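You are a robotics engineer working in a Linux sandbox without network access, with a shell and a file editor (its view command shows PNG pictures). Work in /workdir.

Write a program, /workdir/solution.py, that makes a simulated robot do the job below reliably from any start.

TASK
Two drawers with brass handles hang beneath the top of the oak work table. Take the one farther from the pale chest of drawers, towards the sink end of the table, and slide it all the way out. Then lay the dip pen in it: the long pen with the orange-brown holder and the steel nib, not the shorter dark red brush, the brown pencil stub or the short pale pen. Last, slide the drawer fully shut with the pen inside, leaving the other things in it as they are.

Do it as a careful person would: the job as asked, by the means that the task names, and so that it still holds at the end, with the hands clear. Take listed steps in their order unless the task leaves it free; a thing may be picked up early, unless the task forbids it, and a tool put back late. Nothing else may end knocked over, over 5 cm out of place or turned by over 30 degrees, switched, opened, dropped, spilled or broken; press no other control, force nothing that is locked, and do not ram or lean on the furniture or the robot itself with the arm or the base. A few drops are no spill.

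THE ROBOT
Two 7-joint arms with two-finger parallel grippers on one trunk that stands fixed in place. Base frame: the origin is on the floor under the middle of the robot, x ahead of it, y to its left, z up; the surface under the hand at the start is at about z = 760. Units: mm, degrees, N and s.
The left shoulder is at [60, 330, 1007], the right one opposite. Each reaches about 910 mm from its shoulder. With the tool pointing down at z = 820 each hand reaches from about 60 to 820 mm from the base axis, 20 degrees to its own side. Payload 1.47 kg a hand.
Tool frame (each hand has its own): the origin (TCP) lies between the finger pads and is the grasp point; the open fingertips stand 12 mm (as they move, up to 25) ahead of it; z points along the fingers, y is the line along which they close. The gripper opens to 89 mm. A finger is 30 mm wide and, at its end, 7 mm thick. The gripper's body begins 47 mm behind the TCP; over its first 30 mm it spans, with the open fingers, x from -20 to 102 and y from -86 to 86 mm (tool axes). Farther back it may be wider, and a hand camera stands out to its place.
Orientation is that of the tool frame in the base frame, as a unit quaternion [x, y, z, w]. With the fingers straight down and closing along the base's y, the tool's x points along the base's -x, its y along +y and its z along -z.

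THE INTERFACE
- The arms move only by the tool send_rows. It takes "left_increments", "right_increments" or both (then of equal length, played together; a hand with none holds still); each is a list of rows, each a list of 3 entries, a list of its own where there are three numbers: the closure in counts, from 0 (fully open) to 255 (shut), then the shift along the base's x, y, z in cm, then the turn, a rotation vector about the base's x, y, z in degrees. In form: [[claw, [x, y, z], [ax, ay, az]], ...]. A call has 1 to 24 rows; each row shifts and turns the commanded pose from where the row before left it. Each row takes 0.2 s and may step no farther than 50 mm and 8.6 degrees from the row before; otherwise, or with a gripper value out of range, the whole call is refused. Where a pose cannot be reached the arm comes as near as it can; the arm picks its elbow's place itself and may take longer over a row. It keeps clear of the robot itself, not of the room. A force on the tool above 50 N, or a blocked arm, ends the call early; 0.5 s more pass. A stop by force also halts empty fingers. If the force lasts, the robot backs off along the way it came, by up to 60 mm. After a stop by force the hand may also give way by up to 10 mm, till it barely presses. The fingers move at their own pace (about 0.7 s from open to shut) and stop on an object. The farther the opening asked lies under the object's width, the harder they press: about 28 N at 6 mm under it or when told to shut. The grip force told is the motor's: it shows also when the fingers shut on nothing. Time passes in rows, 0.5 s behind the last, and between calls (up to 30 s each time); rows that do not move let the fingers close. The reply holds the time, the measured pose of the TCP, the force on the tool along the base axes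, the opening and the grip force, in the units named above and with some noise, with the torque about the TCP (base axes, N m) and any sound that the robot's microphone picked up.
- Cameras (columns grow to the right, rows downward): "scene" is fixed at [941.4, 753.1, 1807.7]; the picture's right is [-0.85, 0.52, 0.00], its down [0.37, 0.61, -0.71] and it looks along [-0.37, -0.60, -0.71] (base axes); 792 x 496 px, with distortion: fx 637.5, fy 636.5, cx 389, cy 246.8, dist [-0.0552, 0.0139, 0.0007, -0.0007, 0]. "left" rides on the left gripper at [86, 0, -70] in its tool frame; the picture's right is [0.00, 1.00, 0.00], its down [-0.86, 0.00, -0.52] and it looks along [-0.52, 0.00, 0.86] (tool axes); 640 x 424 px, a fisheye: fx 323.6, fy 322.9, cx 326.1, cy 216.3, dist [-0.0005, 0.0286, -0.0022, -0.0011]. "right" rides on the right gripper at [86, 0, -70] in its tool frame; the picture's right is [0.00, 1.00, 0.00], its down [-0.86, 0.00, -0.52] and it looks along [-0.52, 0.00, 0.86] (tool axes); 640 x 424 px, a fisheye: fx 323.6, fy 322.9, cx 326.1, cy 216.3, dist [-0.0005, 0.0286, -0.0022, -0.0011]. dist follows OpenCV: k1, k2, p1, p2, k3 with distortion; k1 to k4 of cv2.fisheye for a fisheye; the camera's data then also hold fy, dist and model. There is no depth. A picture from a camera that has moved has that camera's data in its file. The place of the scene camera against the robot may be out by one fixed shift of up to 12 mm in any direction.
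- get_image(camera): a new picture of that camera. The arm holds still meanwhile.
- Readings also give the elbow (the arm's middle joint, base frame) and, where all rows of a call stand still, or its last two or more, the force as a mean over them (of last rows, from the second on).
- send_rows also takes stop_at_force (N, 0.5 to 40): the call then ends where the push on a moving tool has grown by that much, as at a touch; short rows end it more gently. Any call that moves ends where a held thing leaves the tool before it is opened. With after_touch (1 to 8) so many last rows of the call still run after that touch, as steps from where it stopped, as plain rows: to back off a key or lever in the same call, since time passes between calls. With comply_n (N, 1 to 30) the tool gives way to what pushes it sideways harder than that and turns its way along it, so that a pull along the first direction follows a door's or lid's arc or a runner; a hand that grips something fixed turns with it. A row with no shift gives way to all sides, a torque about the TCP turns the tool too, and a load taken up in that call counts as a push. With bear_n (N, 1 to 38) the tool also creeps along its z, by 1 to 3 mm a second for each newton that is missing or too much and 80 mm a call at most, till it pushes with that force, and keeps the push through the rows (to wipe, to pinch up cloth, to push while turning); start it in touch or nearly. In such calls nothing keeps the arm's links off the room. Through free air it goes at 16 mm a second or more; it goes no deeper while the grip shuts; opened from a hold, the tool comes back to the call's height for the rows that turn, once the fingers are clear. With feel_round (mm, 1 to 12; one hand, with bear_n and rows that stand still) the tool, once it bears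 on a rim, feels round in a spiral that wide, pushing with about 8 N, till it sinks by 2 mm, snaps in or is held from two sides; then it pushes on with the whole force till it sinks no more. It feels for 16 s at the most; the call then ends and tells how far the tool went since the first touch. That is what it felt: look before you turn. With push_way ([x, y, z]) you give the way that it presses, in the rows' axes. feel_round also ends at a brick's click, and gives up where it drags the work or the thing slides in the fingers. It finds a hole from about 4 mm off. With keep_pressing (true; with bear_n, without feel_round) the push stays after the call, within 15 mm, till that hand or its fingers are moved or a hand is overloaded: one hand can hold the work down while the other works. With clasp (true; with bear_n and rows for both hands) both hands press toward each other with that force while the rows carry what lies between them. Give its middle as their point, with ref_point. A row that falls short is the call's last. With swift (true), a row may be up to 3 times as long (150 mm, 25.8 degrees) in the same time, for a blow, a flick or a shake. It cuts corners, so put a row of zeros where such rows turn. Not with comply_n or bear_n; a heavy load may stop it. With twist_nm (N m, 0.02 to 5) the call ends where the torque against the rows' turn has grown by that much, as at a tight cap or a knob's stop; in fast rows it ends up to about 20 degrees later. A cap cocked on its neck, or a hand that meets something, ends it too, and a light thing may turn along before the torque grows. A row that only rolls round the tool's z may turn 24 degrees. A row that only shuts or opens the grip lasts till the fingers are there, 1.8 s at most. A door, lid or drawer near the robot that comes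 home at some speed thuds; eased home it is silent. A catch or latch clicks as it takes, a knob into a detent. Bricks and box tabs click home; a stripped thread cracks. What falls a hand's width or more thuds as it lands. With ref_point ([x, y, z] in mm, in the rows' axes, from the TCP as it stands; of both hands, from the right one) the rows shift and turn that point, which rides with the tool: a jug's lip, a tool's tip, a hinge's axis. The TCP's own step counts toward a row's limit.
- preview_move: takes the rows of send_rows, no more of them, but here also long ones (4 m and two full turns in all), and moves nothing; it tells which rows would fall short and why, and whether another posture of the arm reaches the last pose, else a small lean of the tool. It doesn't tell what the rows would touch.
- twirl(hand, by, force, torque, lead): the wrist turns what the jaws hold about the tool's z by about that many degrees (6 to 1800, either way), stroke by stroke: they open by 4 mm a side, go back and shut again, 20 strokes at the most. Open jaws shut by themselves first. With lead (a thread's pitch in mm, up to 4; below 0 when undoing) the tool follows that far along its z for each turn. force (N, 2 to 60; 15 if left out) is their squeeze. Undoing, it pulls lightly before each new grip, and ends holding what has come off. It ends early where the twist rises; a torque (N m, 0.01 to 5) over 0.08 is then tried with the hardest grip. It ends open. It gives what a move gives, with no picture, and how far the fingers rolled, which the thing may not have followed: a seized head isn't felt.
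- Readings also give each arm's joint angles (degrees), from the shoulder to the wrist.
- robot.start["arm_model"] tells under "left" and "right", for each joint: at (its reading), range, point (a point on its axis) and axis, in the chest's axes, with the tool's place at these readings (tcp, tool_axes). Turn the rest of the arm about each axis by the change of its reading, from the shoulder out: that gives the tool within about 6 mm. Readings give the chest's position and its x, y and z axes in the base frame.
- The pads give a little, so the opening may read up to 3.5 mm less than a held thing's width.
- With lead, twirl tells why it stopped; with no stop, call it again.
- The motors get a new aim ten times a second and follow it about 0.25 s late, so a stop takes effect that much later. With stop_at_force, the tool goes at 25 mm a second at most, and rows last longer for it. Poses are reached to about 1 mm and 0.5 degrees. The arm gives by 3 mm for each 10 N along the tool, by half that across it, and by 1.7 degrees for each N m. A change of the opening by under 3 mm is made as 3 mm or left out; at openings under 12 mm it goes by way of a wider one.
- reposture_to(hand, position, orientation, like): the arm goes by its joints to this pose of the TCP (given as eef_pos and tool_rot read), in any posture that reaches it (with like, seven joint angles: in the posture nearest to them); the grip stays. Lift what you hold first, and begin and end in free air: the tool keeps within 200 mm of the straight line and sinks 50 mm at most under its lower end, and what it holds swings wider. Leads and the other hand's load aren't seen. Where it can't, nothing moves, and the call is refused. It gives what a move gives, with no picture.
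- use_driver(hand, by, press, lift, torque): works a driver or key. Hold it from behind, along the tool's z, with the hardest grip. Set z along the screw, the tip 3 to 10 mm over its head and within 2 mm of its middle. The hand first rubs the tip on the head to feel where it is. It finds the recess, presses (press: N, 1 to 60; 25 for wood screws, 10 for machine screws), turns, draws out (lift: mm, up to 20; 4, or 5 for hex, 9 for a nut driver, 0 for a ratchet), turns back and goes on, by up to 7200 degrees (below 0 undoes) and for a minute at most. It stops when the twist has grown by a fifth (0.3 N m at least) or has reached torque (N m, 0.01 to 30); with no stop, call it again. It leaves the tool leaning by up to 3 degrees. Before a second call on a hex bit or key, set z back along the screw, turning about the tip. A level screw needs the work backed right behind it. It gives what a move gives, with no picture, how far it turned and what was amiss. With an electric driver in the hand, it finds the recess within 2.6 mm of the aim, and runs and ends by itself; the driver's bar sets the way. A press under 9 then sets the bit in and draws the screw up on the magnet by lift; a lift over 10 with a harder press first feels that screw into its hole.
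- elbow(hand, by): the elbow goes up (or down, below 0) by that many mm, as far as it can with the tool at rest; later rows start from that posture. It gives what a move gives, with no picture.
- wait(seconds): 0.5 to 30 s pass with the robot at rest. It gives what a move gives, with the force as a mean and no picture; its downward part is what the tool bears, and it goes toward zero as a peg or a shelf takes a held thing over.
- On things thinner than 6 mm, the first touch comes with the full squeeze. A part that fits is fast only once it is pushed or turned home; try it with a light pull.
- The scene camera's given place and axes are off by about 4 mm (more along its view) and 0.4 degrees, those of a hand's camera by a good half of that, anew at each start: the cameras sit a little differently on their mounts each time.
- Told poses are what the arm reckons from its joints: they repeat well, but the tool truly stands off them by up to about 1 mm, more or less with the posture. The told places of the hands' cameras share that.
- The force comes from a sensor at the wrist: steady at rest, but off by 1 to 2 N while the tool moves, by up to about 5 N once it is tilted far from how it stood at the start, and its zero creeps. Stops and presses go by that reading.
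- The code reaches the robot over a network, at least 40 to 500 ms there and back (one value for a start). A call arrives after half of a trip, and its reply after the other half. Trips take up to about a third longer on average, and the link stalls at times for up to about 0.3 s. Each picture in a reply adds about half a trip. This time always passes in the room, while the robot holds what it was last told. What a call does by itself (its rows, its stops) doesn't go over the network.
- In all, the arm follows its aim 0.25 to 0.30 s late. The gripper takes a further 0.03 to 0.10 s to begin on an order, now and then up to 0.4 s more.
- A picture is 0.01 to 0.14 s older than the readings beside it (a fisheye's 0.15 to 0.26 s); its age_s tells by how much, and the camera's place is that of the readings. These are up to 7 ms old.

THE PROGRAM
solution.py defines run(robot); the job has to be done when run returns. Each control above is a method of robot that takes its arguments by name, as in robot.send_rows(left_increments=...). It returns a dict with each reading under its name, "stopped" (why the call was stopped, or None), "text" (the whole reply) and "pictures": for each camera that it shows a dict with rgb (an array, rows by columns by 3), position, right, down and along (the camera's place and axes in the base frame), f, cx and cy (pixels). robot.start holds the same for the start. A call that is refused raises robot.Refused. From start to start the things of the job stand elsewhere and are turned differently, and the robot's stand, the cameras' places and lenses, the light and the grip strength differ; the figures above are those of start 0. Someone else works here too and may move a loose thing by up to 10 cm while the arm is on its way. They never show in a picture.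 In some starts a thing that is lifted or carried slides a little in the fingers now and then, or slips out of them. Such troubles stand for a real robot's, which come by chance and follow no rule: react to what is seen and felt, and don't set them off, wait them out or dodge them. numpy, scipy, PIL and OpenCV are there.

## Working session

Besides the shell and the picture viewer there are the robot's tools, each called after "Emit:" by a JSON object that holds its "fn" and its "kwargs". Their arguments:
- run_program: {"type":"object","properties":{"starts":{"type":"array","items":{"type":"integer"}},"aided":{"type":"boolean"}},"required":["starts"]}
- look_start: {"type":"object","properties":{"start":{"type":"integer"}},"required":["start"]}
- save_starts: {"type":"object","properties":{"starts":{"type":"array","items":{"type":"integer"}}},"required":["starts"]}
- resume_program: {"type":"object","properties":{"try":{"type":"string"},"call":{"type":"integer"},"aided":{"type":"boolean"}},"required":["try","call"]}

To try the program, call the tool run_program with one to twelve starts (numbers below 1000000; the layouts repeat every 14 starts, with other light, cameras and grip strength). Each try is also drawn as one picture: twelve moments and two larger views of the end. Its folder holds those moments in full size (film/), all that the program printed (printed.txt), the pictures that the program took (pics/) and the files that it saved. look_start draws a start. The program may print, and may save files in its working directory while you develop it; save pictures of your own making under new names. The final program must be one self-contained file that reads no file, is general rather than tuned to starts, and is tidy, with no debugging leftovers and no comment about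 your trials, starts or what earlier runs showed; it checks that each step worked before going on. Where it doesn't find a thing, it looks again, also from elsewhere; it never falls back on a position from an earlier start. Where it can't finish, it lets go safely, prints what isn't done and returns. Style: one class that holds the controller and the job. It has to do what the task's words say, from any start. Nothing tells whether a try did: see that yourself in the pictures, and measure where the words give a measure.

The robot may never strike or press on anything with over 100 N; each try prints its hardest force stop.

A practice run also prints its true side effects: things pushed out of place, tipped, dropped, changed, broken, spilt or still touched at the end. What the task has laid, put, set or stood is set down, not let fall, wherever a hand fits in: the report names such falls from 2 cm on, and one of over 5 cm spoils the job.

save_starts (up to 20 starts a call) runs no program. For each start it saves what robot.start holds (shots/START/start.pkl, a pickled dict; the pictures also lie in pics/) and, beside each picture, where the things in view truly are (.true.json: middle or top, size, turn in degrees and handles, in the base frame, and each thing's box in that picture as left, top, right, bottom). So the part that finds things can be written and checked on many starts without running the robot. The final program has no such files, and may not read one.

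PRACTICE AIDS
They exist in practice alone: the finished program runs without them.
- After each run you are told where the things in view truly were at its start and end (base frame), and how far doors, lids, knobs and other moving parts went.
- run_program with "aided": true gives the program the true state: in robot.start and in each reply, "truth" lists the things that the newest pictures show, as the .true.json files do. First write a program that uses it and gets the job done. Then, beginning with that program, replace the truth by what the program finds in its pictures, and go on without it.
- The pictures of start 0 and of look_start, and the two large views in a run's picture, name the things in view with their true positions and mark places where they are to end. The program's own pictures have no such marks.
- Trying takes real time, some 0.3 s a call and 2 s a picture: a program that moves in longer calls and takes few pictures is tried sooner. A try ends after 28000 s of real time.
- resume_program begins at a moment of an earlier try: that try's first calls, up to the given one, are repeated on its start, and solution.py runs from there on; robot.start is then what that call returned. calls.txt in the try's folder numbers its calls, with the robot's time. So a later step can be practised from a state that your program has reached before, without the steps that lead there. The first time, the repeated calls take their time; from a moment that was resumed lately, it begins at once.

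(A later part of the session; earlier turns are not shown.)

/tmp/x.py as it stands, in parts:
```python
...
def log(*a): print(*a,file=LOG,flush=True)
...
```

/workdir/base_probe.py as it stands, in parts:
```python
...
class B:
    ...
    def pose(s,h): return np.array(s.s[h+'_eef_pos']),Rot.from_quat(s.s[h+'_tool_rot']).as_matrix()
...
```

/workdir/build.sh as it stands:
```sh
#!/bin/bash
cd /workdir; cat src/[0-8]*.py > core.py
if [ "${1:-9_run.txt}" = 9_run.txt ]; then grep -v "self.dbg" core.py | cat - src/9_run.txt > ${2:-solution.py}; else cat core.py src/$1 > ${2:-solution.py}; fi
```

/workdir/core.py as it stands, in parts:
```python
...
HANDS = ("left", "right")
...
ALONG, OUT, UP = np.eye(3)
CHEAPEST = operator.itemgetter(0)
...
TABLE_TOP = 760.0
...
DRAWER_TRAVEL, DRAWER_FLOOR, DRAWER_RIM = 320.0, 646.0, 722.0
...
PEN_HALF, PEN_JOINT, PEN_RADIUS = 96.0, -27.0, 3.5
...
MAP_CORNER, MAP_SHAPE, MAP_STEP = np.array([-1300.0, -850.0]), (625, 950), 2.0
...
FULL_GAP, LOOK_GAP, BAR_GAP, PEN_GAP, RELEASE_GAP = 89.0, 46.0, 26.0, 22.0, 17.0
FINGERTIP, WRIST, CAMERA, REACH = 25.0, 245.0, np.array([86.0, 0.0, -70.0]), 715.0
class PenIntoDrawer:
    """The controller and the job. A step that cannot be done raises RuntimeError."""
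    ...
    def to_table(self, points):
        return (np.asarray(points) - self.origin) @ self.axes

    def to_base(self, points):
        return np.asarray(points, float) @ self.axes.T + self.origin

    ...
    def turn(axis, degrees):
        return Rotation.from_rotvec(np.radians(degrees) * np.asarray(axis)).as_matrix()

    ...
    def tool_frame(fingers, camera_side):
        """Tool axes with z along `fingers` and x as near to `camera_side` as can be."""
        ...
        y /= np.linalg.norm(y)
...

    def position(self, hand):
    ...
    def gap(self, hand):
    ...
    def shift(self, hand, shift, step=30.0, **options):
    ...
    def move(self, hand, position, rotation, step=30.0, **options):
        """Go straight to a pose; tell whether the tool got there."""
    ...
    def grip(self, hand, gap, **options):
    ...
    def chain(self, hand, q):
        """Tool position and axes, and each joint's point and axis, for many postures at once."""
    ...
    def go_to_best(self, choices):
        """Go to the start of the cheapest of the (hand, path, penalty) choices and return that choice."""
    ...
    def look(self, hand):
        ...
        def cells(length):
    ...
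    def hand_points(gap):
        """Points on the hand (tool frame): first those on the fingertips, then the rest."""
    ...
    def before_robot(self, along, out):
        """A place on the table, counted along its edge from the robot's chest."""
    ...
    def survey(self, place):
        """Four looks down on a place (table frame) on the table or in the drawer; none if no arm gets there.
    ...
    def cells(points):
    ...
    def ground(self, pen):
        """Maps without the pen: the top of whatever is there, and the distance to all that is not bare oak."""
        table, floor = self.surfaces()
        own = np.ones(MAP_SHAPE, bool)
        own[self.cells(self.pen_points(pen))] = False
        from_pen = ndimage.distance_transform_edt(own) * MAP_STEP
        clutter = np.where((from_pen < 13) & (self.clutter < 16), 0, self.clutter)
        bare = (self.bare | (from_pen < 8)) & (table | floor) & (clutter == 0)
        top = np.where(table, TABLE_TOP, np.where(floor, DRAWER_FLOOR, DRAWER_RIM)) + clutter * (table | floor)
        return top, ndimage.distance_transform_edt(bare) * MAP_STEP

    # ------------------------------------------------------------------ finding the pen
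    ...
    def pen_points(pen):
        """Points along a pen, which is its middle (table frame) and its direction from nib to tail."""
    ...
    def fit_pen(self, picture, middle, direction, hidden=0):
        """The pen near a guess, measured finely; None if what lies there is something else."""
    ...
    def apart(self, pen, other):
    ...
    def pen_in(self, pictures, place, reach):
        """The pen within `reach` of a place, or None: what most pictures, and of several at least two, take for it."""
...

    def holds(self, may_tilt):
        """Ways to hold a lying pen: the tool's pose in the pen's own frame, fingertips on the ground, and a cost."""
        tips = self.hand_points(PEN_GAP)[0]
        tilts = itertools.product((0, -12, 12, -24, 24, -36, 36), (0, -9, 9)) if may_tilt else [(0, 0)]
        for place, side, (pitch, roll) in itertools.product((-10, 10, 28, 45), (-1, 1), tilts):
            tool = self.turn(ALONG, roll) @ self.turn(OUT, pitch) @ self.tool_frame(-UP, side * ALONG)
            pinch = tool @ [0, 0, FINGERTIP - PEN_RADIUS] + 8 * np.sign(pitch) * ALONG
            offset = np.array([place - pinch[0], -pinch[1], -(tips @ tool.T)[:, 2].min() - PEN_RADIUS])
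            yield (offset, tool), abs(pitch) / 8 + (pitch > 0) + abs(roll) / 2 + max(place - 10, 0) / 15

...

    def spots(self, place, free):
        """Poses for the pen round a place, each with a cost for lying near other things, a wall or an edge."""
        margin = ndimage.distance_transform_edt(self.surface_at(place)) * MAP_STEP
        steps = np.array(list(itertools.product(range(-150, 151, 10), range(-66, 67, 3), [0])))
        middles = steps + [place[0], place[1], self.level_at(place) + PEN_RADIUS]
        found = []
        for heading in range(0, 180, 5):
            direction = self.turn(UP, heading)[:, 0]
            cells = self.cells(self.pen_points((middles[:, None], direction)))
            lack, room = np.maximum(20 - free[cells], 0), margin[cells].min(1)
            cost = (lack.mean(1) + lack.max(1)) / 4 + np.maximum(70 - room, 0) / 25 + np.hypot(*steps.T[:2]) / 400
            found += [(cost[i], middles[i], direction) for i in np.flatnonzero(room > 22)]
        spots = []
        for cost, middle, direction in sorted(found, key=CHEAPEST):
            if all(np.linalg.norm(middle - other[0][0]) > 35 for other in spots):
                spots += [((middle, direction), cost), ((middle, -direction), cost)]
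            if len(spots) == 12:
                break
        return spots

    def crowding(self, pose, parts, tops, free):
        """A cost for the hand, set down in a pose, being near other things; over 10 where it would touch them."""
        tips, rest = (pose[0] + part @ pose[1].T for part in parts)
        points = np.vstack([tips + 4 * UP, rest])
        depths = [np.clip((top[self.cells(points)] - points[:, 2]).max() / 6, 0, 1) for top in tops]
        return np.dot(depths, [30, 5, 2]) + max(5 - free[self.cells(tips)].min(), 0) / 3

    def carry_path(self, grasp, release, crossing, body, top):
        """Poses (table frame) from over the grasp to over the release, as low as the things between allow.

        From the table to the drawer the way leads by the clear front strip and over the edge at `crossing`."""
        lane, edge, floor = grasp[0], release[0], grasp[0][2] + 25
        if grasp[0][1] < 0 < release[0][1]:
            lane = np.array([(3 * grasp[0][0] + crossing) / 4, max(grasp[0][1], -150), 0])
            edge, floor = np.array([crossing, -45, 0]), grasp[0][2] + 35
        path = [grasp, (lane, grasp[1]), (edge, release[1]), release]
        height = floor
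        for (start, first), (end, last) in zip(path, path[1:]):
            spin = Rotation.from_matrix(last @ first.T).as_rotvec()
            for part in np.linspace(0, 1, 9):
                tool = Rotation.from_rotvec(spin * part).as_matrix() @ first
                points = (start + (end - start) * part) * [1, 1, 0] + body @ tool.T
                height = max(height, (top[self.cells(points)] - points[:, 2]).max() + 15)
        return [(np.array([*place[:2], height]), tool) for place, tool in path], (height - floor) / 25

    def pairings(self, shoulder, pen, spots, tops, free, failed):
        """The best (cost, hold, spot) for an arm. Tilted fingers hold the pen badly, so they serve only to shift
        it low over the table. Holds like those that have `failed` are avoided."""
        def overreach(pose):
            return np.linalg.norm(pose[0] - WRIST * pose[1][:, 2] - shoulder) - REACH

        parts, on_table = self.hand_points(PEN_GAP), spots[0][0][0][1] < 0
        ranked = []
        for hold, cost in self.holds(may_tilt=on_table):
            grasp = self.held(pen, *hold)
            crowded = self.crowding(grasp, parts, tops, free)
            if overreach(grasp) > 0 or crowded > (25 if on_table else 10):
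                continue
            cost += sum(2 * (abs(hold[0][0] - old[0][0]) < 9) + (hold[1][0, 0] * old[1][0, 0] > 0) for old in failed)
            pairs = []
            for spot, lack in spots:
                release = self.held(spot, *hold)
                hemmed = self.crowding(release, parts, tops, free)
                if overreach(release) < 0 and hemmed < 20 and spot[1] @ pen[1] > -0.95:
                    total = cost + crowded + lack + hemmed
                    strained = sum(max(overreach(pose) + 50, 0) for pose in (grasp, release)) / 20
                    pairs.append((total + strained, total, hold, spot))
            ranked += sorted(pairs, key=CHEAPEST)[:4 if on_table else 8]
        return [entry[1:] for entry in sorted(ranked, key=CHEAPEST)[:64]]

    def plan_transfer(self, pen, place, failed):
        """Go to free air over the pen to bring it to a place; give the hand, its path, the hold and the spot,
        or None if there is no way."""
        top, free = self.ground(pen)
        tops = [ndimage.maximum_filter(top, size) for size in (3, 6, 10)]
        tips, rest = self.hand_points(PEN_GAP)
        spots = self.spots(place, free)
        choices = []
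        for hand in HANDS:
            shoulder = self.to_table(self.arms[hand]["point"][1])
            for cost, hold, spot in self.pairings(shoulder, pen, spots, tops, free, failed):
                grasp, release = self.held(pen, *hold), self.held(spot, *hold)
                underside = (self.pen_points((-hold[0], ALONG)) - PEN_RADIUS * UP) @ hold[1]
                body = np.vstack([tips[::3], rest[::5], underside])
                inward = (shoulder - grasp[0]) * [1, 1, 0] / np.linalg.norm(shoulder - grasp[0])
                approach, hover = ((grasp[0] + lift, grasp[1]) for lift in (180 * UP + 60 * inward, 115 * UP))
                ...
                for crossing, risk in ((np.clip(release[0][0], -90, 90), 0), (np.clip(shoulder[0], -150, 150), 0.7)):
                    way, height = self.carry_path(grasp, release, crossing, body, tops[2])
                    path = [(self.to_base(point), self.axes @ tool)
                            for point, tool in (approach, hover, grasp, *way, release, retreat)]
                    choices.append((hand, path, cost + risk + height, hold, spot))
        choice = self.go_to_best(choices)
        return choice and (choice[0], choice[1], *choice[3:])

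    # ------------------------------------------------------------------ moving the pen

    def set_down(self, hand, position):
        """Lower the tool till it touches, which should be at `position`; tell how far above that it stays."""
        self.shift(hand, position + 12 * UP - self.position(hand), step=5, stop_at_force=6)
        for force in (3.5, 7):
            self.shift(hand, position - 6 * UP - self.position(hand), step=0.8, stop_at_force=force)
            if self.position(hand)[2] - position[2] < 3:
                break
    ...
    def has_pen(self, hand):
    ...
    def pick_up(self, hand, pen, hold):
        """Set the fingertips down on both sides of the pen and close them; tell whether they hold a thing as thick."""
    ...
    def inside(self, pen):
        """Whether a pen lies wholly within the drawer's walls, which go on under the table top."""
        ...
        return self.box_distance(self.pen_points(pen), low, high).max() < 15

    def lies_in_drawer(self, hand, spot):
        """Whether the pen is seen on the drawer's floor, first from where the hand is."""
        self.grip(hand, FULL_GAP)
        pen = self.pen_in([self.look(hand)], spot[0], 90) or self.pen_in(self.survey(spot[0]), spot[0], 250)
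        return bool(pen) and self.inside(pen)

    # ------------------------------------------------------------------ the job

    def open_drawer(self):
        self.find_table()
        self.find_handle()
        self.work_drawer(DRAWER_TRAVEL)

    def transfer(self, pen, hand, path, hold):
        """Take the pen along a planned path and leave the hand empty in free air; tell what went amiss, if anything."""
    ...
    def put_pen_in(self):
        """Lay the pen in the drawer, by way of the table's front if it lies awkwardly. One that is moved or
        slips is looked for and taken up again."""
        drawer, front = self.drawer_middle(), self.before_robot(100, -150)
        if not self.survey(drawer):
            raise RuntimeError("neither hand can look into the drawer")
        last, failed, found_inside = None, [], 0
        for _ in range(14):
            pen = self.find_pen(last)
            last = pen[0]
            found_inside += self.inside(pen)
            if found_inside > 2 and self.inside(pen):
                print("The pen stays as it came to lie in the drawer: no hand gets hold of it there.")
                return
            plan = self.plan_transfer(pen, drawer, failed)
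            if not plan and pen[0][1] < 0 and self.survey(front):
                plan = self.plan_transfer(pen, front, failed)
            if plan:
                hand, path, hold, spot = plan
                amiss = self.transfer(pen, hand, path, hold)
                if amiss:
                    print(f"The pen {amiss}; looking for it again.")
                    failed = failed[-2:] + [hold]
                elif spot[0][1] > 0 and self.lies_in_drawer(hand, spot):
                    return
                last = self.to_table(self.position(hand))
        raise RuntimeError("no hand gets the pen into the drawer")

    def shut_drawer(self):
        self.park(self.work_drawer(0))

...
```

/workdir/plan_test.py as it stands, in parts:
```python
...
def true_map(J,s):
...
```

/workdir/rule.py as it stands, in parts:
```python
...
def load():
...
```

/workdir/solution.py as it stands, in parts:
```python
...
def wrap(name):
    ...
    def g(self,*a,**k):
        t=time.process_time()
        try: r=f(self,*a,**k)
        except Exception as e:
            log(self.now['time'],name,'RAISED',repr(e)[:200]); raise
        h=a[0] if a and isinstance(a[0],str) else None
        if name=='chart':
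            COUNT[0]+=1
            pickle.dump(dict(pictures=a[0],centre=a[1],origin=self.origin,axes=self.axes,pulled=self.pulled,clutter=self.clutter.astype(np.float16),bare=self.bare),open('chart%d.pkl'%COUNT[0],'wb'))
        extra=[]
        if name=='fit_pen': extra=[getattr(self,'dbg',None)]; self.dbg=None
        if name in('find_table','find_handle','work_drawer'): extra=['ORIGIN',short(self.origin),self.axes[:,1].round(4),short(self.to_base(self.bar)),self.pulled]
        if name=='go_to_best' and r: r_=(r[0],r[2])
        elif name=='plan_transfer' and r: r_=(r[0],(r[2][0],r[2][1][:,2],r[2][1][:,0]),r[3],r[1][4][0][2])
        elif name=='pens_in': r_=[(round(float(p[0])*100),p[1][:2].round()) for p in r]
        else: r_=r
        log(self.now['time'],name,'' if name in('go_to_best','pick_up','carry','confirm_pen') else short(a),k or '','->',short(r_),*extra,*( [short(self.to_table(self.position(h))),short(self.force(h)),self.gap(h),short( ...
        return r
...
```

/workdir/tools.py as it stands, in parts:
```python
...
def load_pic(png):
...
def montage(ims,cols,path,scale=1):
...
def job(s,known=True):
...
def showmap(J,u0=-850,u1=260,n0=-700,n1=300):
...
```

```bash
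cd /workdir; python3 - <<'E'
def sub(p,a,b):
    s=open(p).read(); assert s.count(a)==1,(p,a,s.count(a)); open(p,'w').write(s.replace(a,b))
m='src/40_map.py'; t='src/60_transfer.py'
sub(m,'''        """Maps without the pen: the top of whatever is there, and the distance to all that is not bare oak."""
''','''        """Maps without the pen: the tops of things with ever wider margins, and the distance to all that is not
        bare oak. Pictures make things look fatter than they are, so the first map trims the low ones."""
''')
sub(m,'''        top = np.where(table, TABLE_TOP, np.where(floor, DRAWER_FLOOR, DRAWER_RIM)) + clutter * (table | floor)
        return top, ndimage.distance_transform_edt(bare) * MAP_STEP
''','''        level = np.where(table, TABLE_TOP, np.where(floor, DRAWER_FLOOR, DRAWER_RIM))
        trimmed = np.where(clutter < 35, ndimage.minimum_filter(clutter, 7), clutter)
        tops = [ndimage.maximum_filter(level + things * (table | floor), size)
                for things, size in ((trimmed, 3), (clutter, 3), (clutter, 6), (clutter, 10))]
        return tops, ndimage.distance_transform_edt(bare) * MAP_STEP
''')
s=open(t).read()
a=s.index('    def holds('); b=s.index('    def spots(')
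s=s[:a]+'''    def holds(self, on_table):
        """Ways to hold a lying pen: the tool's pose in the pen's own frame, fingertips on the ground, and a cost.

        It may tip out of tilted fingers or a hold near its end, so those serve only to shift it low on the table."""
        tips = self.hand_points(PEN_GAP)[0]
        places = (-45, -28, -10, 10, 28, 45, 60, 75) if on_table else (-28, -10, 10, 28, 45)
        pitches = (0, -12, 12, -24, 24, -36, 36) if on_table else (0,)
        for place, side, pitch in itertools.product(places, (-1, 1), pitches):
            tool = self.turn(OUT, pitch) @ self.tool_frame(-UP, side * ALONG)
            pinch = tool[0, 2] * (FINGERTIP - PEN_RADIUS) + 8 * np.sign(pitch)
            offset = np.array([place - pinch, 0, -(tips @ tool.T)[:, 2].min() - PEN_RADIUS])
            yield (offset, tool), abs(pitch) / 8 + (pitch > 0) + max(abs(place) - 10, 0) / 15

    @staticmethod
    def held(pen, offset, tool):
        """The tool's pose (table frame) that holds a pen in this way."""
        frame = np.column_stack([pen[1], np.cross(UP, pen[1]), UP])
        return pen[0] + frame @ offset, frame @ tool

'''+s[b:]
a=s.index('    def crowding('); b=s.index('    def carry_path(')
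s=s[:a]+'''    def crowding(self, pose, parts, tops, free):
        """A cost for the hand, set down in a pose, being near other things; over 13 where it would touch them."""
        tips, rest = (pose[0] + part @ pose[1].T for part in parts)
        points = np.vstack([tips + 4 * UP, rest])
        depths = [np.clip((top[self.cells(points)] - points[:, 2]).max() / 6, 0, 1) for top in tops]
        return np.dot(depths, [30, 5, 3, 1.5]) + max(5 - free[self.cells(tips)].min(), 0) / 3

'''+s[b:]
a=s.index('    def pairings('); b=s.index('    # ------------------------------------------------------------------ moving the pen')
s=s[:a]+'''    def pairings(self, shoulder, pen, spots, tops, free, failed):
        """The best (cost, hold, release) for an arm. The open fingers may come down a little to one side of the pen,
        to keep off a thing beside it. Holds like those that have `failed` are avoided."""
        def overreach(pose):
            return np.linalg.norm(pose[0] - WRIST * pose[1][:, 2] - shoulder) - REACH

        taking, leaving = self.hand_points(PEN_GAP), self.hand_points(RELEASE_GAP)
        on_table = spots[0][0][0][1] < 0
        ranked = []
        for (offset, tool), cost in self.holds(on_table):
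            grasp = self.held(pen, offset, tool)
            crowded, aside = min((self.crowding(self.held(pen, offset + by * OUT, tool), taking, tops, free)
                                  + abs(by) / 3, by) for by in (0, -3.5, 3.5))
            crowded += sum(2.5 * (abs(offset[0] - old[0][0]) < 9) + (tool[0, 0] * old[1][0, 0] > 0) for old in failed)
            if overreach(grasp) > 0 or crowded > (25 if on_table else 11):
                continue
            pairs = []
            for spot, lack in spots:
                release = self.held(spot, offset, tool)
                hemmed = self.crowding(release, leaving, tops, free)
                if overreach(release) < 0 and hemmed < 25 and spot[1] @ pen[1] > -0.95:
                    total = cost + crowded + lack + hemmed
                    strained = sum(max(overreach(pose) + 50, 0) for pose in (grasp, release)) / 20
                    pairs.append((total + strained, total, (offset + aside * OUT, tool), release))
            ranked += sorted(pairs, key=CHEAPEST)[:3 if on_table else 8]
        return [entry[1:] for entry in sorted(ranked, key=CHEAPEST)[:80]]

    def plan_transfer(self, pen, place, failed):
        """Go to free air over the pen to bring it to a place; give the hand, its path and the hold,
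        or None if there is no way."""
        tops, free = self.ground(pen)
        tips, rest = self.hand_points(PEN_GAP)
        spots = self.spots(place, free)
        choices = []
        for hand in HANDS:
            shoulder = self.to_table(self.arms[hand]["point"][1])
            for cost, hold, release in self.pairings(shoulder, pen, spots, tops, free, failed):
                grasp = self.held(pen, *hold)
                underside = (self.pen_points((-hold[0], ALONG)) - PEN_RADIUS * UP) @ hold[1]
                body = np.vstack([tips[::3], rest[::5], underside])
                inward = (shoulder - grasp[0]) * [1, 1, 0] / np.linalg.norm(shoulder - grasp[0])
                approach, hover = ((grasp[0] + lift, grasp[1]) for lift in (180 * UP + 60 * inward, 115 * UP))
                retreat = release[0] + 150 * UP, release[1]
                for crossing, risk in ((np.clip(release[0][0], -90, 90), 0), (np.clip(shoulder[0], -150, 150), 0.7)):
                    way, height = self.carry_path(grasp, release, crossing, body, tops[-1])
                    path = [(self.to_base(point), self.axes @ tool)
                            for point, tool in (approach, hover, grasp, *way, release, retreat)]
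                    choices.append((hand, path, cost + risk + height, hold))
        choice = self.go_to_best(choices)
        return choice and (choice[0], choice[1], choice[3])

'''+s[b:]
a=s.index('    def lies_in_drawer('); b=s.index('    # ------------------------------------------------------------------ the job')
s=s[:a]+'''    def lies_in_drawer(self, hand):
        """Whether the pen is seen on the drawer's floor below the hand, first from where that is."""
        self.grip(hand, FULL_GAP)
        below = self.to_table(self.position(hand))
        pen = self.pen_in([self.look(hand)], below, 120) or self.pen_in(self.survey(below), below, 250)
        return bool(pen) and self.inside(pen)

'''+s[b:]
a=s.index('            plan = self.plan_transfer(pen, drawer, failed)'); b=s.index('    def shut_drawer(')
s=s[:a]+'''            place, plan = drawer, self.plan_transfer(pen, drawer, failed)
            if not plan and pen[0][1] < 0 and not at_front and self.survey(front):
                place, plan = front, self.plan_transfer(pen, front, failed)
            if not plan:
                self.survey(drawer)
                failed, at_front = failed[1:], False
                continue
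            hand, path, hold = plan
            amiss = self.transfer(pen, hand, path, hold)
            if amiss:
                print(f"The pen {amiss}; looking for it again.")
            elif place is drawer and self.lies_in_drawer(hand):
                return
            failed = failed[-2:] + [hold] if amiss else []
            last, at_front = self.to_table(self.position(hand)), place is front and not amiss
        raise RuntimeError("no hand gets the pen into the drawer")

'''+s[b:]
s=s.replace("last, failed, found_inside = None, [], 0","last, failed, at_front, found_inside = None, [], False, 0")
open(t,'w').write(s)
for f in ('9_log','9_drop','9_stage','9_fail'):
    p=f'src/{f}.txt'; x=open(p).read().replace("r[2][1][:,0]),r[3],r[1][4][0][2])","r[2][1][:,0]),(self.to_table(r[1][-2][0]),r[1][-2][1][:,0]@self.axes),r[1][4][0][2])"); open(p,'w').write(x)
E
./build.sh 9_log.txt; grep -n "self.ground\|tops\[" core.py
cat > plan_meas.py <<'E'
from replay import *
from plan_test import true_map
from scipy import ndimage
from multiprocessing import Pool
cv2.setNumThreads(1)
N=int(sys.argv[1]) if len(sys.argv)>1 and sys.argv[1].isdigit() else 4
def measured():
    cl,ba,pen,o,ax=pickle.load(open('s102.pkl','rb')); return cl,ba
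MAPS=['runs/020_start100/chart3.pkl','runs/020_start102/chart3.pkl','runs/016_start17/chart3.pkl','runs/016_start18/chart3.pkl']
def case(a):
    s,k=a; T=job(s); pen=true_map(T,s); J=job(s); J.pulled=320.; J.go=lambda h,q:True; J.park=lambda h:None
    T4=job(4); true_map(T4,4); T.clutter=np.maximum(T.clutter,T4.clutter); T.bare&=T4.bare
    r,c=np.indices(core.MAP_SHAPE)*2.; u,n=c-1300,r-850
    corner=(abs(u+585)<60)&(abs(n+400)<60)&(np.hypot(u+585,n+400)>55); T.clutter[corner]=0; T.bare[corner]=True
    f=MAPS[(s+k)%4]; c=pickle.load(open(f,'rb')); J.clutter=c['clutter'].astype(np.float32); J.bare=c['bare'].copy()
    o=job(int(f.split('start')[1].split('/')[0])%14); old=true_map(o,int(f.split('start')[1].split('/')[0])%14)
    own=np.ones(core.MAP_SHAPE,bool); own[J.cells(J.pen_points(old))]=False; d=ndimage.distance_transform_edt(own)*2
    J.clutter[(d<15)&(J.clutter<16)]=0; J.bare[d<8]=True
    rng=np.random.default_rng(100*s+k); free=ndimage.distance_transform_edt(T.bare)*2; m=None
    for _ in range(600 if k else 0):
        t=rng.uniform(0,360); q=(pen[0]+J.turn(core.UP,t)[:,0]*rng.uniform(50,100),J.turn(core.UP,rng.uniform(-15,15))@pen[1])
        m=free[J.cells(J.pen_points(q))].min()
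        if m>6 and (m<24 or _>400): pen=q; break
    return J,T,pen,free[J.cells(J.pen_points(pen))].min()
def work(a):
    J,T,pen,m=case(a)
    g=J.go_to_best; keep={}
    def gg(ch): keep['n']=len(ch); keep['c']=g(ch); return keep['c']
    J.go_to_best=gg; r=J.plan_transfer(pen,(0,133),[]); t=''
    if not r: r=J.plan_transfer(pen,J.before_robot(100,-150),[]); t='T%s'%(r and r[2][1][0,2].round(1))
    if r:
        p,R=J.held(pen,*r[2]); tips=p+J.hand_points(22)[0]@R.T; room=(ndimage.distance_transform_edt(T.clutter==0)*2)[J.cells(tips)].min()
    return '%s%s'%(a[1] and ' ' or '\n%d: '%a[0], 'm%d:%s%s%d,%d/%.0f r%d'%(m,t,r[0][0],r[2][0][0],r[2][0][1],keep['c'][2],min(room,30)) if r else 'm%d:NO%s(%d)'%(m,pen[0][:2].round().astype(int),keep['n']))
if __name__=='__main__':
    with Pool(2) as P: print(' |'.join(P.map(work,[(s,k) for s in range(14) for k in range(N)],1)))
E
time python3 plan_meas.py 4
```

```text
983:        tops, free = self.ground(pen)
997:                    way, height = self.carry_path(grasp, release, crossing, body, tops[-1])

0: m38:r45,0/8 r30 | m13:r10,0/3 r16 | m14:r10,0/2 r30 | m16:r-10,0/2 r24 |
1: m72:r-10,0/3 r30 | m14:r-10,0/2 r22 | m14:r10,0/3 r30 | m14:r-10,0/8 r30 |
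2: m26:r10,0/2 r30 | m23:r10,0/4 r30 | m22:r45,0/7 r24 | m10:r28,0/3 r30 |
3: m28:r-10,0/1 r30 | m22:r10,0/7 r30 | m19:r-10,0/1 r30 | m12:r-10,0/1 r30 |
4: m32:r45,0/7 r16 | m12:NO[-445 -553](0) | m13:r10,0/2 r6 | m23:r45,0/4 r27 |
5: m52:r-10,0/1 r30 | m10:r45,-3/6 r12 | m8:NO[-319 -388](0) | m21:r45,0/7 r26 |
6: m45:r-28,0/3 r30 | m18:T0.2r-41,3/6 r22 | m21:r-10,0/8 r30 | m8:r-10,0/3 r30 |
7: m32:r10,0/1 r26 | m10:r10,0/7 r24 | m23:r10,0/1 r30 | m18:r28,-3/13 r6 |
8: m36:r-10,0/7 r30 | m14:r28,0/3 r30 | m10:r-10,0/1 r30 | m16:r-10,0/1 r30 |
9: m66:r-28,0/4 r30 | m16:r-10,0/2 r30 | m16:r-10,0/4 r30 | m8:r45,0/8 r30 |
10: m56:r-10,0/2 r30 | m18:r28,0/4 r30 | m8:r-28,0/8 r30 | m12:NO[-256 -325](0) |
11: m129:r-28,0/3 r30 | m64:r-10,0/7 r30 | m52:r-10,0/3 r30 | m148:r-10,0/2 r30 |
12: m98:r-10,0/7 r30 | m22:r-10,0/2 r30 | m10:r-10,0/1 r26 | m18:r-28,0/3 r30 |
13: m16:r10,3/3 r30 | m16:r-10,0/1 r14 | m17:r10,0/2 r30 | m10:r10,3/9 r6
real	2m7.231s
user	3m26.450s
sys	0m39.608s
```

```bash
cd /workdir; cat > pm_view.py <<'E'
from plan_meas import *
ims=[]
for a in eval(sys.argv[1]):
    J,T,pen,m=case(a)
    for X in (J,T):
        im=showmap(X,-700,-100,-650,-150).copy(); r,c=J.cells(J.pen_points(pen)); r0,c0=J.cells(np.array([-700,-650,0.]))
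        im[np.clip(r-r0,0,249),np.clip(c-c0,0,299)]=(255,0,255); ims.append(im)
    tops,free=J.ground(pen); sh=J.to_table(J.arms['right']['point'][1])
    print(a,pen,[(int(h[0][0]),round(J.crowding(J.held(pen,*h),J.hand_points(22),tops,free)),round(np.linalg.norm(J.held(pen,*h)[0]-245*J.held(pen,*h)[1][:,2]-sh)-715)) for h,_ in J.holds(True) if h[1][2,2]<-.99])
montage(ims,2,'pics/a.png',1.3)
E
python3 pm_view.py "[(4,1),(5,2),(10,3)]"
```

```text
(4, 1) (array([-445.30690356, -553.30201158,  763.5       ]), array([0.06687447, 0.9977614 , 0.        ])) [(-45, 0, 159), (-45, 0, 159), (-28, 0, 143), (-28, 0, 143), (-10, 40, 127), (-10, 40, 127), (10, 41, 109), (10, 41, 109), (28, 41, 92), (28, 41, 92), (45, 41, 77), (45, 41, 77), (60, 41, 64), (60, 41, 64), (75, 41, 50), (75, 41, 50)]
(5, 2) (array([-319.00680111, -388.41570673,  763.5       ]), array([-0.99905253, -0.04352061,  0.        ])) [(-45, 41, -1), (-45, 41, -1), (-28, 41, -9), (-28, 41, -9), (-10, 41, -17), (-10, 41, -17), (10, 41, -26), (10, 41, -26), (28, 41, -33), (28, 41, -33), (45, 41, -39), (45, 41, -39), (60, 41, -45), (60, 41, -45), (75, 41, -50), (75, 41, -50)]
(10, 3) (array([-256.05963647, -325.29372797,  763.5       ]), array([-0.75217333, -0.65896531,  0.        ])) [(-45, 2, 20), (-45, 2, 20), (-28, 2, 19), (-28, 2, 19), (-10, 0, 19), (-10, 0, 19), (10, 0, 19), (10, 0, 19), (28, 0, 19), (28, 0, 19), (45, 0, 20), (45, 0, 20), (60, 6, 21), (60, 6, 21), (75, 41, 22), (75, 41, 22)]
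```

View /workdir/pics/a.png

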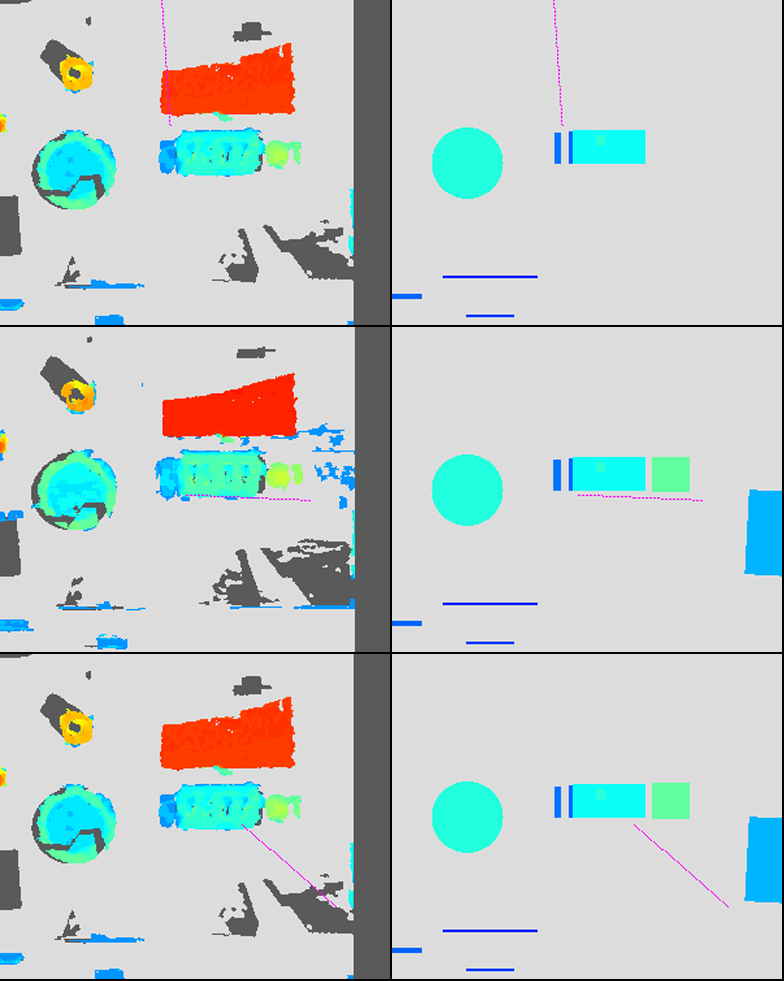

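```bash
cd /workdir; cat > mv_stat.py <<'E'
from tools import *
import re,core
for f in sorted(glob.glob('runs/*/log.txt')):
    L=open(f).read().split('\n'); last=None; s=int(f.split('start')[1].split('/')[0]); J=job(s%14); sh=J.to_table(J.arms['right']['point'][1])
    for l in L:
        if ' carry ' in l: last=None
        m=re.search(r' find_pen .*-> \((\[.*?\]),(\[.*?\])',l)
        if m:
            p,d=np.array(eval(m[1])),np.array(eval(m[2]))
            if last is not None and np.linalg.norm(p-last[0])>15: print(f[5:-8],last[0][:2].round(),'->',p[:2].round(),'d',np.linalg.norm(p-last[0]).round(),'turn',np.degrees(np.arcsin(np.clip(np.cross(last[1],d)[2],-1,1))).round(),'reach',np.linalg.norm((last[0]-sh)[:2]).round(),np.linalg.norm((p-sh)[:2]).round())
            last=p,d
J=job(0)
for b in (0,10,15,20,25,33,45):
    q=np.radians([[0,30,0,b,0,60,0]]); t,R,P,_=J.chain('right',q); print(b,np.linalg.norm(t[0]-245*R[0][:,2]-P[0,1]).round())
print(np.degrees(J.arms['right']['range']))
from plan_test import true_map
rng=np.random.default_rng(0); H=list(J.holds(True))
for s in range(14):
    J=job(s); pen=true_map(J,s); sh=J.to_table(J.arms['right']['point'][1]); o=[]
    for _ in range(200):
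        q=(pen[0]+J.turn(core.UP,rng.uniform(0,360))[:,0]*rng.uniform(50,100),J.turn(core.UP,rng.uniform(-15,15))@pen[1])
        o.append(min(np.linalg.norm(g[0]-245*g[1][:,2]-sh)-715 for g in (J.held(q,*h) for h,_ in H)))
    print(s,np.linalg.norm((pen[0]-sh)[:2]).round(),np.mean(np.array(o)>0),np.max(o).round(),end=' | ')
E
python3 mv_stat.py
```

```text
008_start8 [-364. -499.] -> [-349. -501.] d 15.0 turn 1.0 reach 682.0 686.0
009_start2 [-376. -278.] -> [-295. -248.] d 87.0 turn -2.0 reach 621.0 650.0
010_start12 [-311. -270.] -> [-330. -208.] d 65.0 turn -7.0 reach 625.0 564.0
011_start14 [-497. -273.] -> [-54. 167.] d 634.0 turn 21.0 reach 554.0 689.0
011_start19 [-358. -342.] -> [-376. -283.] d 61.0 turn 1.0 reach 634.0 574.0
011_start19 [-376. -283.] -> [-29. 125.] d 548.0 turn -1.0 reach 574.0 620.0
017_start10 [-238. -261.] -> [-100.   20.] d 333.0 turn 49.0 reach 699.0 673.0
017_start12 [-310. -269.] -> [-56.  42.] d 418.0 turn -49.0 reach 624.0 661.0
017_start7 [-402. -354.] -> [-12.  46.] d 571.0 turn -9.0 reach 657.0 623.0
018_start1 [-397. -295.] -> [-417. -350.] d 59.0 turn 1.0 reach 623.0 660.0
0 705.0
10 716.0
15 719.0
20 722.0
25 722.0
33 721.0
45 713.0
[[-175. -116. -175.   -3. -175.  -95. -175.]
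 [ 175.  118.  175.  181.  175.  178.  175.]]
0 558.0 0.0 -62.0 | 1 628.0 0.0 -31.0 | 2 622.0 0.0 -107.0 | 3 671.0 0.0 -84.0 | 4 742.0 0.0 -43.0 | 5 635.0 0.0 -15.0 | 6 713.0 0.0 -42.0 | 7 654.0 0.13 37.0 | 8 474.0 0.0 -256.0 | 9 596.0 0.0 -151.0 | 10 702.0 0.395 77.0 | 11 698.0 0.0 -88.0 | 12 625.0 0.0 -13.0 | 13 542.0 0.0 -85.0 | 
```

```bash
cd /workdir; grep -n "get_image" runs/020_start100/calls.txt | tr '\n' ';'; python3 - <<'E'
from replay import *
o,ax,p=frame('020_start100')
open('src/9_skew.txt','w').write(f'''
PenIntoDrawer.arm_model=lambda s,h:None
def run(robot):
    J=PenIntoDrawer(robot); J.origin=np.array({o.tolist()}); J.axes=np.array({ax.tolist()}); J.pulled=320; h='right'; J.claw[h]=int(255*(1-46/89))
    d=np.array([-0.01,-1,0]); pen=(np.array([-377.5,-279.7,763.5]),d/np.linalg.norm(d)); shots=[[],[]]; home=(np.array([-420,-260,763.5]),pen[1])
    def shot(k): shots[k].append(robot.get_image(camera=h)['pictures'][h]['rgb'][:360,270:384])
    tips=J.hand_points(PEN_GAP)[0]
    for place,pitch,skew,aside in TRIALS:
        tool=J.turn(OUT,pitch)@J.tool_frame(-UP,-ALONG)
        pinch=tool[0,2]*(FINGERTIP-PEN_RADIUS)+8*np.sign(pitch)
        offset=np.array([place-pinch,0,-(tips@tool.T)[:,2].min()-PEN_RADIUS]); S=J.turn(UP,skew)
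        entry=(S@(offset-place*ALONG)+place*ALONG+aside*OUT,S@tool)
        p,R=J.held(pen,*entry); J.grip(h,LOOK_GAP); ok=J.move(h,J.to_base(p+115*UP),J.axes@R)
        seen=J.fit_pen(J.look(h),*pen,hidden=1)
        if seen and J.apart(seen,pen)<25: pen=seen
        took=J.pick_up(h,pen,entry)
        out=[(place,pitch,skew,aside),ok,seen is not None,took,'|',J.gap(h)]; shot(0)
        J.shift(h,15*UP,step=8); out.append(J.gap(h))
        p,R=J.held(home,offset,tool)
        if J.has_pen(h):
            J.move(h,J.to_base(p+[0,70,15]),J.axes@R,step=20); out.append(J.gap(h)); J.move(h,J.to_base(p+[0,0,15]),J.axes@R,step=20)
        if J.has_pen(h): J.now=robot.wait(seconds=8)
        print(*out,J.gap(h)); shot(1); cv2.imwrite('held.png',np.vstack([np.hstack(s) for s in shots])[...,::-1])
        lost=not J.has_pen(h)
        if not lost: J.set_down(h,J.to_base(p)); pen=home
        J.grip(h,RELEASE_GAP); J.shift(h,30*UP,step=5); J.shift(h,80*UP)
        if lost:
            J.grip(h,FULL_GAP); p,R=J.held(pen,np.array([0,0,230]),J.tool_frame(-UP,-ALONG)); J.move(h,J.to_base(p),J.axes@R); q=J.pen_in([J.look(h)],pen[0],160)
            if not q: return
            pen=q
TRIALS=[(-45,0,0,0),(-28,0,0,3.5),(60,0,0,-3.5),(75,0,0,0),(10,-24,25,0),(10,-36,-30,0),(-10,-36,40,0),(10,-24,-40,0),(-10,-36,-40,0),(10,-36,30,0)]
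''')
E
./build.sh 9_skew.txt
```

```text
3:3 3.0 s get_image;6:6 5.2 s get_image;15:15 35.2 s get_image;18:18 37.8 s get_image;26:26 49.8 s get_image;29:29 51.9 s get_image;43:43 84.5 s get_image;46:46 86.5 s get_image;52:52 98.6 s get_image;55:55 100.7 s get_image;58:58 102.9 s get_image;61:61 104.9 s get_image;67:67 134.7 s get_image;70:70 136.7 s get_image;73:73 139.6 s get_image;76:76 142.4 s get_image;82:82 180.6 s get_image;88:88 190.0 s get_image;91:91 192.1 s get_image;94:94 194.3 s get_image;97:97 196.2 s get_image;105:105 237.6 s get_image;123:123 278.5 s get_image;131:131 294.6 s get_image;134:134 296.5 s get_image;148:148 327.4 s get_image;151:151 329.3 s get_image;
```

Emit:
{"fn": "resume_program", "kwargs": {"try": "020_start100", "call": 105}}

```text
start 100: the program ran to its end; ended at 603 s after 202 calls; force stops 0; side effects: none; picture: runs/021_start100/film.png
truly, at the start (base frame, mm): pen drawer middle [906.0, -128.0, 665.0], slid to 0.0 (shut 0.0, open 320.0); dip pen middle [674.0, -428.0, 764.0], turned -45.0 degrees; brown pencil stub middle [470.0, -470.0, 762.0], turned -135.0 degrees; fine red brush middle [513.0, -513.0, 761.0], turned -135.0 degrees; slant palette middle [784.0, -525.0, 772.0], turned -135.0 degrees; natural sponge middle [849.0, -459.0, 779.0]; wooden cover middle [782.0, -526.0, 763.0], turned -135.0 degrees; gamboge lump middle [782.0, -542.0, 776.0], turned -135.0 degrees; cut glass dish middle [851.0, -458.0, 774.0], turned -135.0 degrees; gilt ink stick middle [727.0, -580.0, 764.0], turned -135.0 degrees; quill pen middle [379.0, -604.0, 763.0], turned -135.0 degrees; brass hook middle [833.0, -565.0, 812.0], turned to -0.0 degrees (shut 0.0, open 80.0)
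truly, at the end (base frame, mm): pen drawer middle [680.0, 98.0, 665.0], slid to 319.8 (shut 0.0, open 320.0); dip pen middle [627.0, -443.0, 764.0], turned -47.0 degrees; pen drawer inside top [668.0, 110.0, 646.0], turned -135.0 degrees; fine red brush middle [513.0, -513.0, 761.0], turned -135.0 degrees; gilt ink stick middle [727.0, -580.0, 764.0], turned -135.0 degrees; slant palette middle [784.0, -525.0, 772.0], turned -135.0 degrees; gamboge lump middle [782.0, -542.0, 776.0], turned -135.0 degrees; wooden cover middle [782.0, -526.0, 763.0], turned -135.0 degrees; brown pencil stub middle [470.0, -470.0, 762.0], turned -135.0 degrees; brass hook middle [833.0, -565.0, 812.0], turned to -0.0 degrees (shut 0.0, open 80.0); natural sponge middle [849.0, -459.0, 779.0]; slate inkstone middle [612.0, -661.0, 770.0], turned -135.0 degrees; cut glass dish middle [851.0, -458.0, 774.0], turned -135.0 degrees; colour box lid middle [893.0, -615.0, 832.0], turned to -0.0 degrees (shut 0.0, open 100.0); colour box drawer middle [880.0, -602.0, 771.0], slid to 0.0 (shut 0.0, open 110.0); quill pen middle [379.0, -604.0, 763.0], turned -135.0 degrees
truly, parts that move: pen drawer slides from 0 (shut) to 320 (open) mm: 0 at the start, 0 to 319.8 on the way, 319.8 at the end; brass hook turns from 0 (shut) to 80 (open) degrees: -0 at the start, -0 to -0 on the way, -0 at the end; supply drawer slides from 0 (shut) to 320 (open) mm: 0 at the start, 0 to 0 on the way, 0 at the end; embosser lever turns from 0 (shut) to 50 (open) degrees: -0 at the start, -0 to -0 on the way, -0 at the end; colour box lid turns from 0 (shut) to 100 (open) degrees: -0 at the start, -0 to -0 on the way, -0 at the end; colour box drawer slides from 0 (shut) to 110 (open) mm: 0 at the start,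 0 to 0 on the way, 0 at the end; brass drawer pull turns from 0 (shut) to 85 (open) degrees: 0 at the start, 0 to 0 on the way, 0 at the end; right ribbon tab turns from 0 (shut) to 50 (open) degrees: -1 at the start, -1 to -1 on the way, -1 at the end
(-45, 0, 0, 0) True True True | 7.6 7.6 7.6 7.6
(-28, 0, 0, 3.5) True True True | 7.6 7.6 7.6 7.6
(60, 0, 0, -3.5) True True False | 0.0 0.0 0.0
(75, 0, 0, 0) False True True | 4.3 4.3 4.3 4.3
(10, -24, 25, 0) True True True | 7.6 7.6 7.6 7.6
(10, -36, -30, 0) True True True | 7.6 7.6 7.6 7.6
(-10, -36, 40, 0) True True False | 0.0 0.0 0.0
(10, -24, -40, 0) True True True | 7.6 7.6 7.6 7.6
(-10, -36, -40, 0) True True False | 0.0 0.0 0.0
(10, -36, 30, 0) True True True | 7.6 7.6 7.6 7.6
```

View /workdir/runs/021_start100/held.png

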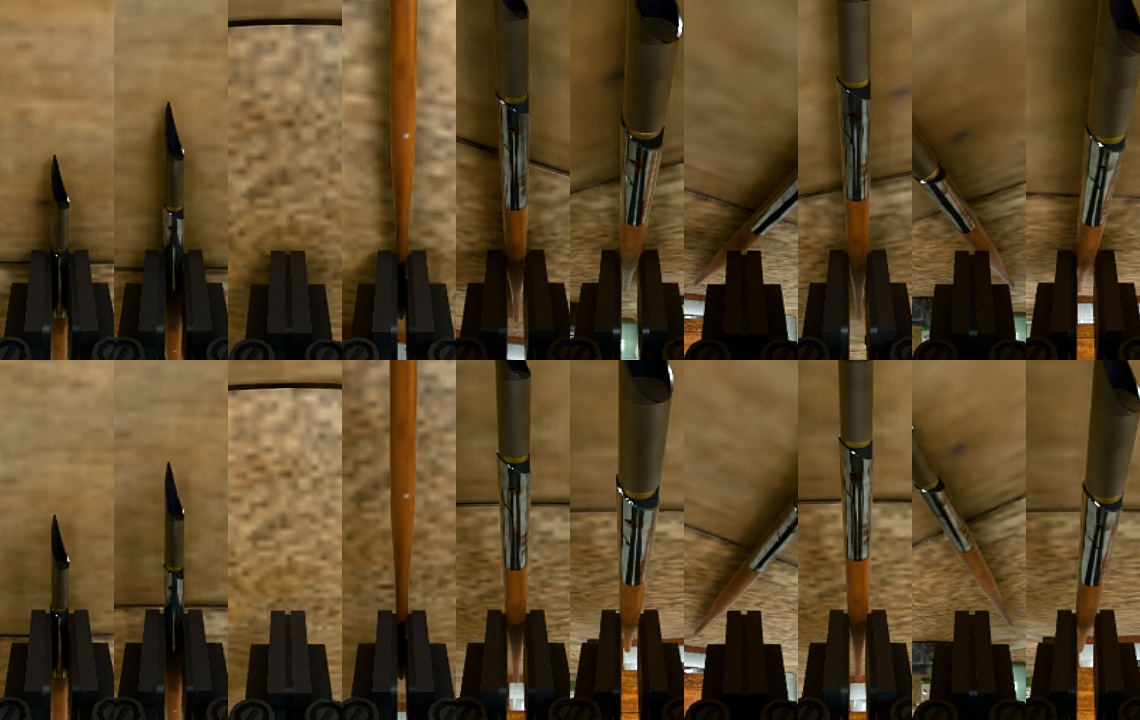

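```bash
cd /workdir; python3 - <<'E'
from tools import *
F=sorted(glob.glob('runs/021_start100/pics/*right.png')); print(len(F),[f[-13:-10] for f in F])
E
```

```text
34 ['127', '132', '138', '144', '154', '161', '166', '176', '183', '185', '192', '196', '209', '215', '225', '231', '237', '246', '253', '258', '268', '274', '276', '283', '288', '294', '300', '309', '315', '317', '325', '329', '335', '341']
```

```bash
cd /workdir; python3 - <<'E'
from tools import *
montage([load_pic(f'runs/021_start100/pics/{n}_right.png')['rgb'] for n in (166,176,185,192)],2,'pics/a.png',0.8)
E
```

```text
(no output)
```

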